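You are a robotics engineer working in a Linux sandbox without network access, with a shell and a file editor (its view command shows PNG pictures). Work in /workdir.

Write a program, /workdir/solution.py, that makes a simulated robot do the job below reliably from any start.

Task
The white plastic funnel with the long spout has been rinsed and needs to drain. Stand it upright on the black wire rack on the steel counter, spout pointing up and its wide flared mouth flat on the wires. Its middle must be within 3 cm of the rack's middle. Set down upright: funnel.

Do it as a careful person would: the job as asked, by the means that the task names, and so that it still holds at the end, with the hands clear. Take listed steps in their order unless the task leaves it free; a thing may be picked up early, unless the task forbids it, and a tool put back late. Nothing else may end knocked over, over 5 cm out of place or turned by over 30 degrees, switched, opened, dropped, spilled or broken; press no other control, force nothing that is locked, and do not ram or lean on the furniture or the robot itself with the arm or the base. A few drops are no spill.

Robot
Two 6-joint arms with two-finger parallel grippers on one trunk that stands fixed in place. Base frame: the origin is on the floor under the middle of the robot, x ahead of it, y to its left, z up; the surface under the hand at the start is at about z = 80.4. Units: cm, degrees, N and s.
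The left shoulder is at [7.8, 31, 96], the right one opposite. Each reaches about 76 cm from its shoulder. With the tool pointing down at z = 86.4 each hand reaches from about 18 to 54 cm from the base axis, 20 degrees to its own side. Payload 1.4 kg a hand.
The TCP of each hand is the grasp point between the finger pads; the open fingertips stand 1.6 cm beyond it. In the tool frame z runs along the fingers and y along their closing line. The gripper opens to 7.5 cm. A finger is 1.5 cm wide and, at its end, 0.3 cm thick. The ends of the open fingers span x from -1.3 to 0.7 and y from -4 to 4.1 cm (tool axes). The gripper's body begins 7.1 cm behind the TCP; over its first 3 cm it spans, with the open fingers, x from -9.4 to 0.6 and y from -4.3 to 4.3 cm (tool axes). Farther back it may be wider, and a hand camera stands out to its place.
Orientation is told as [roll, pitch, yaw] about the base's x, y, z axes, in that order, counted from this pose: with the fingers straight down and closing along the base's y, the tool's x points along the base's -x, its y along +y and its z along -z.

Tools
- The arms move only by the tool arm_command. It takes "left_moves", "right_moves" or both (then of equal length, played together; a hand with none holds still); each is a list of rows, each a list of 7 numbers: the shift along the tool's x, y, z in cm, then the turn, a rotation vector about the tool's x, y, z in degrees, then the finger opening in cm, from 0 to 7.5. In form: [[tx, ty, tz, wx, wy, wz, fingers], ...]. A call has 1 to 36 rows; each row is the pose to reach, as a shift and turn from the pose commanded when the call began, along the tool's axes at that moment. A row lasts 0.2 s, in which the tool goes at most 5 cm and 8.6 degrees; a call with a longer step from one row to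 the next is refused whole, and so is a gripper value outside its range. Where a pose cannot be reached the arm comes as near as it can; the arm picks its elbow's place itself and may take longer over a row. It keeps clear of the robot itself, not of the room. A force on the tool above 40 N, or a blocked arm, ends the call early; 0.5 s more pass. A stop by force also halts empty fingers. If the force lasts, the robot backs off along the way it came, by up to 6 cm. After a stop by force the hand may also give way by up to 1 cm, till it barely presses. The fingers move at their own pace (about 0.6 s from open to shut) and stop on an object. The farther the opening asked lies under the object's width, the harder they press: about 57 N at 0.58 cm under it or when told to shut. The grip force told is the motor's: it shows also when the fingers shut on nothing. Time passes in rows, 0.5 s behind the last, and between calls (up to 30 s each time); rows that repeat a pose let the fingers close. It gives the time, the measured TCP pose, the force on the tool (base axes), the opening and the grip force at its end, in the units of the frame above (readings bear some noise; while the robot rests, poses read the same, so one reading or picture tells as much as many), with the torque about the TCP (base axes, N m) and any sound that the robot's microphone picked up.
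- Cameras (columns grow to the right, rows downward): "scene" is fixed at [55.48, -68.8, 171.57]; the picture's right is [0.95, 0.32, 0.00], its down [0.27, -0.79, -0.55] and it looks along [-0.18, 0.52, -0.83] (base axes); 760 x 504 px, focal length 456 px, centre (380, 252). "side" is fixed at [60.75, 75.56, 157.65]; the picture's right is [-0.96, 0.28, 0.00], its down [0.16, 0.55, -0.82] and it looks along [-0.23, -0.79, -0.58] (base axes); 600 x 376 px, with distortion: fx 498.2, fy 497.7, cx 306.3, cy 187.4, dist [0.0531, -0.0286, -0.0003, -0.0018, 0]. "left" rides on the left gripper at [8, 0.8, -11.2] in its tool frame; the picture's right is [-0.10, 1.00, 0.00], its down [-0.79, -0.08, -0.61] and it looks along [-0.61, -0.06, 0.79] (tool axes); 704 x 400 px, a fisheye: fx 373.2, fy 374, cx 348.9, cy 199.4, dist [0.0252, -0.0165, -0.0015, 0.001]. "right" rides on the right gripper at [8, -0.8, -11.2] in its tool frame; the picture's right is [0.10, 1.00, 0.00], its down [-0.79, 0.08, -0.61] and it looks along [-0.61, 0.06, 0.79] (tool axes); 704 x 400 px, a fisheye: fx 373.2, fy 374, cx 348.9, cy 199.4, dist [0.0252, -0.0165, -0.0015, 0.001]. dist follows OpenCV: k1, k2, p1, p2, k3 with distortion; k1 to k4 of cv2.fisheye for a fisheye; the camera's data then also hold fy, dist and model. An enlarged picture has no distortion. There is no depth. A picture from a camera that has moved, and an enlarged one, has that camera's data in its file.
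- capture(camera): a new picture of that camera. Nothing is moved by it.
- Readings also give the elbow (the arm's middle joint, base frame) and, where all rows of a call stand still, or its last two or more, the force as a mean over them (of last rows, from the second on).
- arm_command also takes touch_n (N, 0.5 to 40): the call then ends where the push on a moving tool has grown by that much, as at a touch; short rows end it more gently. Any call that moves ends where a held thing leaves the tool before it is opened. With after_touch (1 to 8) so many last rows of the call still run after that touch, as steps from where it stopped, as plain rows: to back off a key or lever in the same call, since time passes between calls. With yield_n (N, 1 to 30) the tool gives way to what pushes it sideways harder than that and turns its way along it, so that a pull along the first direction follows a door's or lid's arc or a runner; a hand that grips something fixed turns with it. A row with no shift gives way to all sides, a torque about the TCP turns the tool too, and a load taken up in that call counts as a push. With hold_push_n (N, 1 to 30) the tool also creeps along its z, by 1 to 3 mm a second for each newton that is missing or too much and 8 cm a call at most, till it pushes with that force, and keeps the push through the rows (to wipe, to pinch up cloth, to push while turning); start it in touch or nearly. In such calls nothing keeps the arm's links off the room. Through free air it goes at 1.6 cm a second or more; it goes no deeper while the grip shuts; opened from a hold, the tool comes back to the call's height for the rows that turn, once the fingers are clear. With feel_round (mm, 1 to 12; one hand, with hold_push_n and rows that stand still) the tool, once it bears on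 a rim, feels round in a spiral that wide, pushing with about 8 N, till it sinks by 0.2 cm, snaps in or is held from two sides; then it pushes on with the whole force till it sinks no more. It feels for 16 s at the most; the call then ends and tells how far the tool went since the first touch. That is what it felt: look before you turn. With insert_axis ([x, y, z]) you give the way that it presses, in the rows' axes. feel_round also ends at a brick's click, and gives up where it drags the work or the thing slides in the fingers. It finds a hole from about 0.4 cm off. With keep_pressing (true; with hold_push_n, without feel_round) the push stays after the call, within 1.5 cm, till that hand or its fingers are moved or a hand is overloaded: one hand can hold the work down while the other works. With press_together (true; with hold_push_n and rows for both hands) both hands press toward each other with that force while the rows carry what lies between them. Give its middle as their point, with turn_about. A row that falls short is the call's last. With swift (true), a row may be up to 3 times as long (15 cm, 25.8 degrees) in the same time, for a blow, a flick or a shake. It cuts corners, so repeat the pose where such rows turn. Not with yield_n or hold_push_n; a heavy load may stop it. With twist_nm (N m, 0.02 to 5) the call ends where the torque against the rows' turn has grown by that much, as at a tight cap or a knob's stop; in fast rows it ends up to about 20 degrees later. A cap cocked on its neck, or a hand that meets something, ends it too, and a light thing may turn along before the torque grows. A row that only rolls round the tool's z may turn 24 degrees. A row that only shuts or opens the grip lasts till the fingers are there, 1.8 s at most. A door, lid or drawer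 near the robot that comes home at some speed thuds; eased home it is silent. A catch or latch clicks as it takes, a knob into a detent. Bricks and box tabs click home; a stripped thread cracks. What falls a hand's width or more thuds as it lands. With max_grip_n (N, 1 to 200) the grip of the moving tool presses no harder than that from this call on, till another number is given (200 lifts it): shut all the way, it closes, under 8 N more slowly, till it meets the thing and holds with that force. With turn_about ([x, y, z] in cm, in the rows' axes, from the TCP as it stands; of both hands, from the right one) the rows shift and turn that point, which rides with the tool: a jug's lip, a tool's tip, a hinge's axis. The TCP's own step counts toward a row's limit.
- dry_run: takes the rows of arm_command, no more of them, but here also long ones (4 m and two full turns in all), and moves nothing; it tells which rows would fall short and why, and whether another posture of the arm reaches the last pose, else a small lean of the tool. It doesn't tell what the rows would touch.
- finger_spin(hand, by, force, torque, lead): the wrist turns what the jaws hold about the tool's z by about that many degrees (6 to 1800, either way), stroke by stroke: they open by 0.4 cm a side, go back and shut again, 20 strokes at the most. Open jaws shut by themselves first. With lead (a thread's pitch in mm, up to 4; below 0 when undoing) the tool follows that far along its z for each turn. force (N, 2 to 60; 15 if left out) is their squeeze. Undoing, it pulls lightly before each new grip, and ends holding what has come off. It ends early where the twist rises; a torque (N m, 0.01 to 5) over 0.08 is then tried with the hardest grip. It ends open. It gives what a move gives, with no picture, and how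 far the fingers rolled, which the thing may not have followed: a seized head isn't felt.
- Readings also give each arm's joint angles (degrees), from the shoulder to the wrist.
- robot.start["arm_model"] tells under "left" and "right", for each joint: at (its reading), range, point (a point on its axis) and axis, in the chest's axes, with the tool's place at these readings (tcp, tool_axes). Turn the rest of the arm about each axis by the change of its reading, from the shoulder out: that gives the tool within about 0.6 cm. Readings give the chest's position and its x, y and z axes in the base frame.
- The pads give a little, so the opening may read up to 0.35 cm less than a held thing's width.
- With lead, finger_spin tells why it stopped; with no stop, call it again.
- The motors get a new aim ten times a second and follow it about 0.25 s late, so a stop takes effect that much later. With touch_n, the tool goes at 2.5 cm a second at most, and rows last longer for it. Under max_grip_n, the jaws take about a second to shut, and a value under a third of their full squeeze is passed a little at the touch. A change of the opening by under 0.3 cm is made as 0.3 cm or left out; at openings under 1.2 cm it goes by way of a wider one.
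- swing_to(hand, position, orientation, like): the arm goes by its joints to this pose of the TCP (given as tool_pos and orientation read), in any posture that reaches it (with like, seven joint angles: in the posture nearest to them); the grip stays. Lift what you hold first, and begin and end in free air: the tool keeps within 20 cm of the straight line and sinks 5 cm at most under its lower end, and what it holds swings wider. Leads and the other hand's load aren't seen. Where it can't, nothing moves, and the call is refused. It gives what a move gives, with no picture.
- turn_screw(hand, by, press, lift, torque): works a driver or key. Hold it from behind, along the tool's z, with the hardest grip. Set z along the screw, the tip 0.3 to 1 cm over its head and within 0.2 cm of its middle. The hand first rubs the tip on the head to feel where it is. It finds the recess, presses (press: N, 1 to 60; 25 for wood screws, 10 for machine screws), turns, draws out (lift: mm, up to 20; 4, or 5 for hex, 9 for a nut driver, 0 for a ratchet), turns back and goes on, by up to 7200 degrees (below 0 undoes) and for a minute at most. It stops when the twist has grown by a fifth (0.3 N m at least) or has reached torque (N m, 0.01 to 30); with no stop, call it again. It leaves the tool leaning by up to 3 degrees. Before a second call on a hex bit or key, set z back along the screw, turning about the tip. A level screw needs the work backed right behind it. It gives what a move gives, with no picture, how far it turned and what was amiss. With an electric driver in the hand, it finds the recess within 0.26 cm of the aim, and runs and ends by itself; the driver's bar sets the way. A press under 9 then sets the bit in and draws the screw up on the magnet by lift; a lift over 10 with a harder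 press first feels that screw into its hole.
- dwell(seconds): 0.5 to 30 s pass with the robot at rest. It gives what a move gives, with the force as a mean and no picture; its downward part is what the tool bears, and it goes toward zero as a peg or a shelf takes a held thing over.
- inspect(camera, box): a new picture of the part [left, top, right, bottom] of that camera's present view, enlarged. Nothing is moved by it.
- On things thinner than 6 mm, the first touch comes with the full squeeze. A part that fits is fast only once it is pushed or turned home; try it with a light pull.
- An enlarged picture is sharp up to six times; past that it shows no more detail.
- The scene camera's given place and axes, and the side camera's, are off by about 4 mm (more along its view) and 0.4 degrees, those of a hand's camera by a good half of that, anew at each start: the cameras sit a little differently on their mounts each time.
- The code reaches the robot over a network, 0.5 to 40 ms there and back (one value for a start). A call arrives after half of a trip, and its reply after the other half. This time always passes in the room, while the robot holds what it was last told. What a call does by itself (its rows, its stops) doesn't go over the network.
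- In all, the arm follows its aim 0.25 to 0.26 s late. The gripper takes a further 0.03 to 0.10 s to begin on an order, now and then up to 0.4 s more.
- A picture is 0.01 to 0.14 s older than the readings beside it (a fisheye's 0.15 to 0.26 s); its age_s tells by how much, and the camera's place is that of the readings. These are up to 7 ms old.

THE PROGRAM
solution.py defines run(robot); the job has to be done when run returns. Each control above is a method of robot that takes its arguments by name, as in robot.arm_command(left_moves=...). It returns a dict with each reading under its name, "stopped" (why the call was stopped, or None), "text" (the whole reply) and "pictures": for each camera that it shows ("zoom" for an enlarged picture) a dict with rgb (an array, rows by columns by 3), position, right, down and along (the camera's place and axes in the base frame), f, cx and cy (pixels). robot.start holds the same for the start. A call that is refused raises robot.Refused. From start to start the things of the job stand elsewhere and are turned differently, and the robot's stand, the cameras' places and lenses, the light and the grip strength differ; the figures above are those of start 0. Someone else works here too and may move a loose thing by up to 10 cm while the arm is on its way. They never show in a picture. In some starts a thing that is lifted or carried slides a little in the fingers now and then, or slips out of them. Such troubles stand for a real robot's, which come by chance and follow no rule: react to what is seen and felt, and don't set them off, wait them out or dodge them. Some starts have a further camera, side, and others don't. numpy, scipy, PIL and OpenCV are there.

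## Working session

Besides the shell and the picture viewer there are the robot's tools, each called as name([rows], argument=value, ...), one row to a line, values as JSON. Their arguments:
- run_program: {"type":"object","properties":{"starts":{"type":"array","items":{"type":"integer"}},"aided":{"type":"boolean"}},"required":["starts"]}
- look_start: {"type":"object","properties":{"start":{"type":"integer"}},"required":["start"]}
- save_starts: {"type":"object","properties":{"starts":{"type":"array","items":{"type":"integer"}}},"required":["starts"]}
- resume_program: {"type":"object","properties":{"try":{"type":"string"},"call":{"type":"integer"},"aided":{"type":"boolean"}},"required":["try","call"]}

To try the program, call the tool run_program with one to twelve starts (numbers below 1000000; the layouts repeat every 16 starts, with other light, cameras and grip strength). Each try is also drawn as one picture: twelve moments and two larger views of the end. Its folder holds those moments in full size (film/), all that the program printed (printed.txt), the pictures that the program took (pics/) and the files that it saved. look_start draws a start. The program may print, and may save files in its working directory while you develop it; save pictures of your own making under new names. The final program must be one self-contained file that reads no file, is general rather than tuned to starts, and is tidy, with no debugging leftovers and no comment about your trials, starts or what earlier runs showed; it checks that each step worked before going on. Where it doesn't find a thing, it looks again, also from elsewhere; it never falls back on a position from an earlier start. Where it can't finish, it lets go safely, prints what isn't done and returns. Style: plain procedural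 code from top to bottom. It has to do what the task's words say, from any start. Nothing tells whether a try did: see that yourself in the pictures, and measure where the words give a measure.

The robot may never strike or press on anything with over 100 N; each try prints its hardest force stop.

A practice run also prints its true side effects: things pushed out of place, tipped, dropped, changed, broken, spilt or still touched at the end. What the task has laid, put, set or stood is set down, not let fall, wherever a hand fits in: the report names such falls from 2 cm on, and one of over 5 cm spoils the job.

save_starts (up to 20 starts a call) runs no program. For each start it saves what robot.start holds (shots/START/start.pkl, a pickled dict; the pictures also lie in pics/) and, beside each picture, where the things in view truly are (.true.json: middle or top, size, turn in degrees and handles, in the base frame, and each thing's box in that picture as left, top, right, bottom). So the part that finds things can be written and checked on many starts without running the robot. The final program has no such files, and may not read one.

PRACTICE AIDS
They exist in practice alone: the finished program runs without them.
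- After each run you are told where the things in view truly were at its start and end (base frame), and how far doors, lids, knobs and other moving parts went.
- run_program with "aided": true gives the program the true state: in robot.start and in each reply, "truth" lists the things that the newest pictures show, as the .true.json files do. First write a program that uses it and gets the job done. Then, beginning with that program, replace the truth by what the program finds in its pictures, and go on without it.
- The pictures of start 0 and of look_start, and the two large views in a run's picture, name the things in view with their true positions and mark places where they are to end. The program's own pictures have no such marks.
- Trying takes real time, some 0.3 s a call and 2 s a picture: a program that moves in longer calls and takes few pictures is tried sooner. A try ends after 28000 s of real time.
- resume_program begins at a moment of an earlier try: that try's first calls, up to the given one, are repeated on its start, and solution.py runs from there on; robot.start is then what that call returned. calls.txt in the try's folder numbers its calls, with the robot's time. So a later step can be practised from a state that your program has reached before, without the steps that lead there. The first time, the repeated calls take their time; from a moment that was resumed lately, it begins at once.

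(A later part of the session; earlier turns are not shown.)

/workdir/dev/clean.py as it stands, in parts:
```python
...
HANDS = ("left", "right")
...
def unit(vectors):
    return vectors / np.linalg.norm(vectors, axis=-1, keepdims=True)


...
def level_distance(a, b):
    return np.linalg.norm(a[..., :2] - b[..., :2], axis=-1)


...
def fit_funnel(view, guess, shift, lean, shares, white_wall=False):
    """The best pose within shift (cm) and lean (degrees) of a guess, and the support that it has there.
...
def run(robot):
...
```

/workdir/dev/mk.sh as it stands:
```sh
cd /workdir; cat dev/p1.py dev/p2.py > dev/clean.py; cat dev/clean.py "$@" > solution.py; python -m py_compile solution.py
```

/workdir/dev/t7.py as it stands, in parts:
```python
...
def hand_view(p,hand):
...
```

```bash
cd /workdir; ls runs | tail -22; for s in 122 124; do echo == $s; grep -v "step\|LET_GO\|carry" runs/023_start$s/log.txt | sed 's/true bowl.*//' | awk '!/ fit /|| $NF>0.5' | cut -c1-170; done
```

```text
017_start106
017_start107
017_start108
017_start41
017_start47
017_start6
018_start110
018_start111
019_start112
019_start113
019_start114
019_start115
019_start116
019_start117
019_start118
019_start119
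019_start120
019_start121
023_start122
023_start123
023_start124
023_start125
== 122
   5.6    TEXT 3 w 2 (row 2: joint 4 at its end (1 is at the shoulder); short by 0.7 cm and 1.0 degrees) right joints allow a turn about the tool's z of: [70.0, -20.0] ch
  11.3    rack 6 err [ 1.13  0.95 -1.95] [0.48 0.14]
  11.3    fit 6 left moved [ 0.31 -0.22 -0.35] lean 5 err [ 14.7  -81.59  -3.13] tilt 75/0 [0.25 0.77 0.95 0.71 0.71] 0.62
  11.3 SURVEY foot [ 75.04 -61.09  86.59] axis [-0.39  0.88  0.26] rack [ 63.13 -11.15  82.2  129.85] bowl [ 75.04 -61.09] off 51.33 true 40.41 
  11.3 PLAN ('right', array([13.5, 30. ]), array([-15.,  50.,  -4.,   2.,   9., -74.]))
  51.9 PICK_UP False at [ 61.02 -48.21  90.66] lag [-0.18 -0.01  0.21] w 7.5 true [57. 28. 90.] 0
  70.9    rack 18 err [ 1.12  1.1  -1.61] [0.47 0.19]
  70.9    fit 18 left moved [ 0.16 -0.28 -0.23] lean 5 err [ 14.5  -81.69  -2.96] tilt 76/0 [0.28 0.76 0.9  0.62 0.62] 0.58
 104.4    rack 21 err [ 8.09 -4.68 -1.38] [0.35 0.03]
 138.6    rack 24 err [ 1.14  1.6  -2.54] [0.44 0.26]
 172.8    rack 27 err [ 2.27  6.02 -0.25] [0.31 0.13]
 205.8    rack 30 err [ 3.92  1.68 -1.49] [0.15 0.01]
 205.8    fit 30 right moved [ 0.81 -0.28 -0.93] lean 2 err [  1.94 -70.64  -6.27] tilt 101/0 [-0.04  0.94  0.89  0.74  0.74] 0.56
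 238.8    rack 33 err [ 0.85  0.58 -1.78] [0.3  0.05]
 238.8 SURVEY none
== 124
  12.8    rack 6 err [ 4.41 -0.65  0.33] [0.31 0.03]
  12.8    fit 6 left moved [-1.39  0.5   0.69] lean 1 err [2.54 0.   0.69] tilt 1/0 [0.41 0.94 0.79 0.66 0.66] 0.65
  12.8    fit 6 left moved [ 0.82 -0.56 -0.47] lean 12 err [ 1.89 -0.27  0.68] tilt 27/0 [0.46 0.8  0.69 0.69 0.69] 0.64
  12.8    fit 6 left moved [ 0.03  0.15 -0.15] lean 4 err [0.9  0.54 1.16] tilt 34/0 [0.41 0.83 0.77 0.8  0.77] 0.68
  12.8    fit 6 left moved [ 2.44 -0.2   0.29] lean 14 err [ 6.4  -1.24 -0.65] tilt 46/0 [0.29 0.84 0.74 0.81 0.74] 0.64
  12.8    fit 6 left moved [-1.37  0.82 -0.08] lean 15 err [2.53 0.01 0.7 ] tilt 1/0 [0.41 0.94 0.79 0.67 0.67] 0.65
  12.8    fit 6 left moved [ 0.1   0.04 -0.45] lean 15 err [ 8.69  2.98 -3.75] tilt 66/0 [0.37 0.94 0.89 0.52 0.52] 0.59
  46.3    rack 9 err [0.8  0.63 0.71] [0.5  0.67]
  46.3    fit 9 right moved [-0.6  -0.68  0.74] lean 16 err [2.36 3.   0.88] tilt 16/0 [0.32 0.66 0.88 0.76 0.66] 0.61
  46.3    fit 9 right moved [0.26 0.06 1.66] lean 2 err [0.41 0.6  1.66] tilt 2/0 [0.3  0.73 0.94 0.58 0.58] 0.57
  46.3    fit 9 right moved [-0.73 -1.16  0.3 ] lean 10 err [0.98 1.31 1.42] tilt 25/0 [0.46 0.59 0.96 0.69 0.59] 0.63
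  46.3    fit 9 right moved [-0.36 -0.51  0.42] lean 5 err [0.83 1.06 1.51] tilt 27/0 [0.48 0.61 0.97 0.65 0.61] 0.64
  46.3    fit 9 right moved [-1.28 -1.55 -1.1 ] lean 15 err [4.56 5.3  0.54] tilt 43/0 [0.17 0.54 0.88 0.66 0.54] 0.51
  46.3    fit 9 right moved [-0.16 -0.1   1.91] lean 8 err [1.4  2.01 1.27] tilt 52/0 [0.18 0.68 0.93 0.59 0.59] 0.53
  46.3 SURVEY foot [58.05 18.99 82.02] axis [0.15 0.24 0.96] rack [ 51.5  -24.87  82.2   96.  ] bowl [58.55 19.99] off 44.34 true 43.95 
  46.3 PLAN ('left', array([10.5, 16. ]), array([ -8.,  41.,   7.,  24.,  -0., -15.]))
  81.9 PICK_UP False at [51.94 22.56 95.96] lag [ 0.07 -0.    0.41] w 7.49 true [57. 18. 90.] 0
  95.9    rack 19 err [ 4.25 -0.88  0.25] [0.31 0.04]
  95.9    fit 19 left moved [-1.38  0.34  0.63] lean 1 err [ 2.6  -0.19  0.63] tilt 1/0 [0.39 0.93 0.74 0.77 0.74] 0.67
  95.9    fit 19 left moved [ 0.2  -0.21 -0.26] lean 14 err [ 2.74 -0.22  0.53] tilt 1/0 [0.38 0.92 0.74 0.76 0.74] 0.67
  95.9    fit 19 left moved [-1.3   0.46  1.68] lean 12 err [ 2.46 -0.7   0.94] tilt 50/0 [0.27 0.78 0.68 0.84 0.68] 0.61
  95.9    fit 19 left moved [-1.12  1.21 -0.02] lean 14 err [ 2.4  -0.16  0.77] tilt 2/0 [0.39 0.94 0.75 0.76 0.75] 0.67
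  95.9    fit 19 left moved [ 2.44 -0.86  0.69] lean 13 err [ 6.53  2.88 -2.54] tilt 67/0 [0.28 0.84 0.92 0.46 0.46] 0.54
 129.4    rack 22 err [0.75 0.73 0.73] [0.46 0.68]
 129.4    fit 22 right moved [ 1.04  1.2  -0.33] lean 11 err [ 3.63  4.72 -0.28] tilt 11/0 [0.28 0.71 0.92 0.48 0.48] 0.52
 129.4    fit 22 right moved [0.65 0.57 1.48] lean 3 err [0.82 1.07 1.49] tilt 3/0 [0.29 0.69 0.96 0.61 0.61] 0.58
 129.4    fit 22 right moved [ 1.09  1.04 -1.18] lean 12 err [ 2.67  3.52 -0.03] tilt 26/0 [0.48 0.68 0.93 0.59 0.59] 0.62
 129.4    fit 22 right moved [-0.06 -0.13  0.26] lean 7 err [1.23 1.41 1.33] tilt 27/0 [0.39 0.62 0.95 0.61 0.61] 0.60
 129.4    fit 22 right moved [-0.96 -1.58 -1.  ] lean 14 err [4.5  5.19 0.68] tilt 44/0 [0.19 0.55 0.87 0.65 0.55] 0.52
 129.4    fit 22 right moved [0.78 1.04 1.67] lean 8 err [2.29 3.2  1.02] tilt 52/0 [0.25 0.71 0.86 0.51 0.51] 0.52
 129.4 SURVEY foot [57.29 18.57 81.63] axis [0.28 0.35 0.9 ] rack [ 51.45 -24.77  82.2   95.84] bowl [59.05 20.49] off 43.73 true 43.95 
 129.4 PLAN ('left', array([10.5, 16. ]), array([ -7.,  43.,   7.,  33.,   2., -24.]))
 174.0 PICK_UP False at [60.58 22.26 90.68] lag [-0.09 -0.04  0.33] w 0.0 true [57.  18.2 89.9] 10
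 187.6    rack 36 err [ 4.41 -1.05  0.09] [0.32 0.03]
 187.6    fit 36 left moved [ 1.04 -0.12 -1.64] lean 8 err [ 7.58 -2.17 -1.51] tilt 8/10 [0.39 0.88 0.62 0.83 0.62] 0.64
 192.4    rack 39 err [0.71 0.71 0.76] [0.48 0.68]
 192.4    fit 39 right moved [-0.49 -0.87  0.28] lean 6 err [2.5 3.  0.4] tilt 6/10 [0.27 0.64 0.9  0.67 0.64] 0.58
 192.4    fit 39 right moved [1.17 1.64 0.72] lean 9 err [1.79 2.14 0.86] tilt 9/10 [0.29 0.63 0.93 0.64 0.63] 0.57
 192.4    fit 39 right moved [-0.43 -0.59 -0.53] lean 4 err [1.3  1.33 0.86] tilt 34/10 [0.29 0.56 0.91 0.71 0.56] 0.57
 192.4    fit 39 right moved [0.38 0.25 0.5 ] lean 11 err [1.13 1.11 0.96] tilt 34/10 [0.29 0.56 0.91 0.71 0.56] 0.57
 192.4    fit 39 right moved [ 0.2  -0.13 -0.32] lean 8 err [2.18 2.61 0.59] tilt 7/10 [0.29 0.65 0.91 0.65 0.65] 0.58
 192.4 SURVEY foot [59.82 22.4  81.09] axis [-0.03 -0.11  0.99] rack [ 51.41 -24.79  82.2   95.81] bowl [59.05 21.49] off 47.93 true 44.46 
 192.4 PLAN ('left', array([12., 16.]), array([-8., 40.,  6., 17., -8.,  9.]))
 228.6 PICK_UP False at [51.68 23.5  95.9 ] lag [0.09 0.06 0.45] w 7.49 true [57.1 18.5 89.9] 10
 243.5    rack 49 err [ 4.69 -1.02 -0.1 ] [0.31 0.03]
 243.5    fit 49 left moved [-0.85  0.82  0.44] lean 10 err [ 2.63 -0.08  0.59] tilt 10/10 [0.42 0.88 0.57 0.81 0.57] 0.63
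 248.3    rack 52 err [0.77 0.75 0.74] [0.48 0.68]
 248.3    fit 52 right moved [-0.38 -0.68  0.23] lean 7 err [2.61 3.26 0.35] tilt 7/10 [0.3  0.6  0.88 0.69 0.6 ] 0.58
 248.3    fit 52 right moved [0.08 0.36 1.43] lean 11 err [0.76 0.97 1.59] tilt 11/10 [0.26 0.62 0.94 0.61 0.61] 0.56
 248.3    fit 52 right moved [ 0.2   0.22 -0.56] lean 4 err [1.64 1.97 0.61] tilt 26/10 [0.33 0.56 0.93 0.68 0.56] 0.58
 248.3    fit 52 right moved [ 0.54  0.35 -0.49] lean 8 err [2.48 3.11 0.43] tilt 8/10 [0.31 0.6  0.88 0.68 0.6 ] 0.58
 248.3    fit 52 right moved [0.69 0.81 0.34] lean 13 err [1.46 1.79 0.74] tilt 32/10 [0.29 0.51 0.93 0.73 0.51] 0.56
 248.3 SURVEY foot [59.91 22.82 81.08] axis [-0.02 -0.12  0.99] rack [ 51.47 -24.75  82.2   95.88] bowl [59.05 21.99] off 48.31 true 44.46 
 248.3 PLAN ('left', array([12., 16.]), array([-11.,  40.,   6.,  16.,   6.,   6.]))
 287.2    fit 58 left moved [-1.49 -1.48  1.71] lean 10 err [0.12 0.18 1.05] tilt 2/10 [0.03 0.8  0.98 0.79 0.79] 0.76
 292.5 PICK_UP True at [58.67 19.51 94.46] lag [-0.15 -0.03  0.17] w 3.56 true [58.  20.1 90. ] 11
 292.5    place (array([ 51.47, -24.75,  82.2 ]), 'off 0.0')
 296.9    STOP 61 arm_command stopped in row 9 (left hand): the held thing left the tool; the commanded pose is now the measured one
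 296.9 CARRY False at [ 58.84  19.6  105.99] lag [0. 0. 0.] w 0.0 true [57.8 20.9 90. ] 7
 309.9    rack 67 err [ 3.19 -0.54  0.41] [0.3  0.04]
 309.9    fit 67 left moved [ 1.67 -0.38 -0.84] lean 7 err [ 6.01 -1.04 -0.81] tilt 7/7 [0.33 0.93 0.68 0.65 0.65] 0.60
 309.9    fit 67 left moved [ 1.06 -0.68 -2.2 ] lean 6 err [10.19 -1.96 -2.18] tilt 6/7 [0.27 0.86 0.75 0.79 0.75] 0.63
 309.9    fit 67 left moved [-0.77  0.27  0.42] lean 4 err [-0.45  0.19  1.68] tilt 33/7 [0.48 0.77 0.68 0.69 0.68] 0.63
 309.9    fit 67 left moved [ 1.67 -0.02  0.81] lean 14 err [ 5.12 -0.74 -0.1 ] tilt 46/7 [0.32 0.92 0.72 0.76 0.72] 0.64
 309.9    fit 67 left moved [ 1.19 -0.09  0.76] lean 14 err [0.65 0.25 1.56] tilt 5/7 [0.38 0.89 0.67 0.56 0.56] 0.57
 343.4    rack 70 err [0.82 0.44 0.72] [0.48 0.67]
 343.4    fit 70 right moved [-0.46 -1.05  0.71] lean 10 err [2.76 2.64 0.77] tilt 10/7 [0.29 0.86 0.96 0.7  0.7 ] 0.64
 343.4    fit 70 right moved [-1.52 -1.92 -1.26] lean 12 err [ 7.08  8.23 -1.18] tilt 12/7 [0.11 0.79 0.82 0.79 0.79] 0.59
 343.4    fit 70 right moved [ 0.49  0.7  -0.1 ] lean 5 err [1.71 1.66 0.93] tilt 25/7 [0.4  0.8  0.97 0.85 0.8 ] 0.72
 343.4    fit 70 right moved [-0.43 -0.47  0.03] lean 5 err [2.22 1.94 0.98] tilt 17/7 [0.37 0.85 0.96 0.84 0.84] 0.72
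 343.4    fit 70 right moved [-0.45 -0.87  0.16] lean 3 err [4.89 5.39 1.43] tilt 33/7 [0.24 0.9  0.98 0.38 0.38] 0.51
 343.4    fit 70 right moved [0.43 0.6  1.1 ] lean 15 err [1.01 0.81 1.33] tilt 30/7 [0.39 0.8  0.97 0.81 0.8 ] 0.70
 343.4    fit 70 right moved [-1.32 -1.74 -1.31] lean 6 err [ 5.31  6.08 -0.44] tilt 13/7 [0.17 0.81 0.93 0.8  0.8 ] 0.63
 343.4 SURVEY foot [56.89 20.08 82.51] axis [0.31 0.29 0.91] rack [ 51.52 -25.06  82.2   95.57] bowl [59.55 22.99] off 45.45 true 46.94 
 343.4 PLAN ('left', array([10.5, 10. ]), array([ -8.,  42.,   8.,  30.,   7., -21.]))
 379.5    fit 74 left moved [-1.66 -2.25  1.69] lean 13 err [0.41 0.05 1.66] tilt 13/7 [0.14 0.82 0.97 0.83 0.82] 0.78
 382.1    fit 76 left moved [-0.2  -0.41  0.26] lean 12 err [ 0.31 -0.13  1.84] tilt 14/7 [0.23 0.97 0.99 0.97 0.97] 0.90
 387.6 PICK_UP True at [59.22 21.   94.06] lag [-0.05  0.13  0.37] w 3.43 true [57.8 20.4 89.9] 10
 387.6    place (array([ 51.52, -25.06,  82.2 ]), 'off 0.0')
 403.2 CARRY True at [ 48.56 -25.04  97.17] lag [-0.1   0.44 -0.44] w 3.43 true [ 49.3 -23.9  91.9] 13
 403.2    place (array([ 51.52, -25.06,  82.2 ]), 'off 0.0')
 407.5 SET_DOWN True at [ 48.92 -25.49  96.96] lag [ 0.26 -0.01  1.36] w 3.43 true [ 49.7 -24.6  91.7] 15
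 422.4    rack 93 err [ 4.23 -1.01 -0.16] [0.32 0.02]
 422.4    fit 93 left moved [-0.01  0.76  0.62] lean 13 err [ 4.43 -2.98  0.01] tilt 13/0 [0.42 0.53 0.85 0.6  0.53] 0.56
 422.4    fit 93 left moved [ 0.46 -0.05 -0.18] lean 5 err [ 4.45 -2.96 -0.  ] tilt 13/0 [0.42 0.56 0.81 0.6  0.56] 0.57
 422.4    fit 93 left moved [ 0.45 -0.65 -0.03] lean 14 err [ 3.73 -1.97  0.16] tilt 19/0 [0.48 0.57 0.83 0.57 0.57] 0.58
 422.4    fit 93 left moved [-0.39  0.36  1.51] lean 11 err [ 1.91 -0.13  1.61] tilt 5/0 [0.81 0.26 0.89 0.42 0.26] 0.56
 422.4    fit 93 left moved [ 0.31 -1.19 -0.02] lean 12 err [ 3.75 -2.01  0.16] tilt 19/0 [0.47 0.53 0.85 0.62 0.53] 0.58
 455.9    rack 96 err [0.77 0.58 0.7 ] [0.45 0.58]
 455.9    fit 96 right moved [-1.45 -0.1   0.61] lean 5 err [ 2.37  0.4  -0.08] tilt 5/0 [0.66 0.87 0.56 0.75 0.56] 0.68
 455.9    fit 96 right moved [-0.87 -0.08 -0.28] lean 9 err [ 2.49  0.41 -0.17] tilt 6/0 [0.66 0.88 0.56 0.73 0.56] 0.68
 455.9    fit 96 right moved [ 0.85  1.36 -0.93] lean 5 err [ 9.89 51.03 -4.33] tilt 76/0 [0.32 0.86 0.49 0.57 0.49] 0.52
 455.9 SURVEY foot [ 52.4  -25.69  82.2 ] axis [0.08 0.   1.  ] rack [ 51.47 -24.92  82.2   95.84] bowl [59.05 21.99] off 1.21 true 1.30 
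```

```bash
cd /workdir; cp dev/p1.py dev/p1_c.py; cp dev/p2.py dev/p2_c.py; cat > dev/t13.py <<'E'
import sys,pickle,glob,time,os
sys.path.insert(0,'dev')
from clean import *
from t7 import hand_view
from multiprocessing import Pool
np.set_printoptions(precision=2,suppress=True,linewidth=200)
cv2.setNumThreads(1)
SH=np.array([0.1,0.2,0.2,0.3,0.2])
def work(case):
    k,name,f=case
    v=hand_view(f['pic'],f['camera']);ref=f['result'][0];rng=np.random.default_rng(k);out=[]
    off=rng.normal(0,1,3)*[1.2,1.2,0]+[0,0,rng.uniform(-5,3)]
    ax=f['guess'][1];g=(ref[0]+11*(ref[1]-ax)+off,ax)
    side=unit(np.array(f['pic']['right'])*[1,1,0])
    for reach,lean in ((4,9),(5,11)):
        fun,q=fit_funnel(v,g,reach,lean,SH,True)
        d=fun[0]+11*fun[1]-ref[0]-11*ref[1]
        sure=q[4]>0.4 and q@SH>0.52 and level_distance(fun[0]+10.5*(fun[1]-ax),g[0])<3.2
        g2=(g[0]+side*rng.choice([-1,1])*rng.uniform(6,10),ax)
        f2,q2=fit_funnel(v,g2,reach,lean,SH,True)
        false=q2[4]>0.4 and q2@SH>0.52 and level_distance(f2[0]+10.5*(f2[1]-ax),g2[0])<3.2
        out.append((np.linalg.norm(d),sure,false,q2[4],q2@SH))
    return name,off,out
if __name__=='__main__':
  cases=[(f"{run[5:]} {f['pic']['n']}",f) for pat in sys.argv[1:] for run in sorted(glob.glob('runs/'+pat)) for f in pickle.load(open(run+'/fits.pkl','rb')) if f['camera'] in HANDS and f['args'][0]==4 and f['result'][1][4]>0.45]
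  out=Pool(2).map(work,[(k,*c) for k,c in enumerate(cases*2)])
  A=np.array([o[2] for o in out]);print(len(A))
  for j in range(2):
    a=A[:,j];ok=a[:,0]<2;print('good&sure',(ok&(a[:,1]>0)).sum(),'good&unsure',(ok&(a[:,1]==0)).sum(),'bad&sure',(~ok&(a[:,1]>0)).sum(),'bad&unsure',(~ok&(a[:,1]==0)).sum(),'false',a[:,2].sum(),np.sort(a[:,4])[-5:])
  for o in out:
    if max(x[0] for x in o[2])>2 or any(x[2] for x in o[2]): print(o[0],o[1],np.array(o[2]).ravel())
E
sh dev/mk.sh; python dev/t13.py '012*' '014_start[34]*' '016*' '017*' '019*'
```

```text
120
good&sure 110 good&unsure 4 bad&sure 4 bad&unsure 2 false 2.0 [0.71 0.75 0.84 0.84 0.95]
good&sure 112 good&unsure 3 bad&sure 4 bad&unsure 1 false 6.0 [0.63 0.63 0.65 0.75 0.84]
012_start32 11 [ 0.15 -0.16 -4.87] [1.85 1.   0.   0.38 0.57 0.09 1.   1.   0.41 0.53]
012_start37 11 [ 1.26  2.13 -2.  ] [3.76 1.   0.   0.08 0.16 3.95 1.   1.   0.65 0.63]
012_start40 11 [-1.32 -0.87 -3.81] [0.65 1.   1.   0.74 0.71 0.64 1.   1.   0.63 0.63]
014_start46 11 [-0.52 -1.36 -4.34] [0.76 1.   0.   0.34 0.45 0.54 1.   1.   0.49 0.6 ]
017_start101 11 [ 1.51  0.93 -2.41] [2.13 1.   0.   0.11 0.14 2.12 1.   1.   0.53 0.55]
019_start114 43 [-0.8   0.12 -4.17] [0.39 1.   0.   0.21 0.42 0.25 1.   1.   0.42 0.53]
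012_start37 39 [2.24 1.03 0.01] [2.38 1.   0.   0.11 0.22 2.75 1.   0.   0.26 0.32]
017_start102 39 [-0.61 -0.33 -4.84] [5.67 0.   0.   0.14 0.18 0.57 1.   0.   0.12 0.18]
019_start114 69 [ 3.51  0.06 -2.19] [3.75 0.   1.   0.94 0.95 4.15 0.   0.   0.   0.03]
019_start117 38 [ 1.91  0.63 -0.12] [2.52 1.   0.   0.18 0.27 2.5  1.   0.   0.12 0.14]
```

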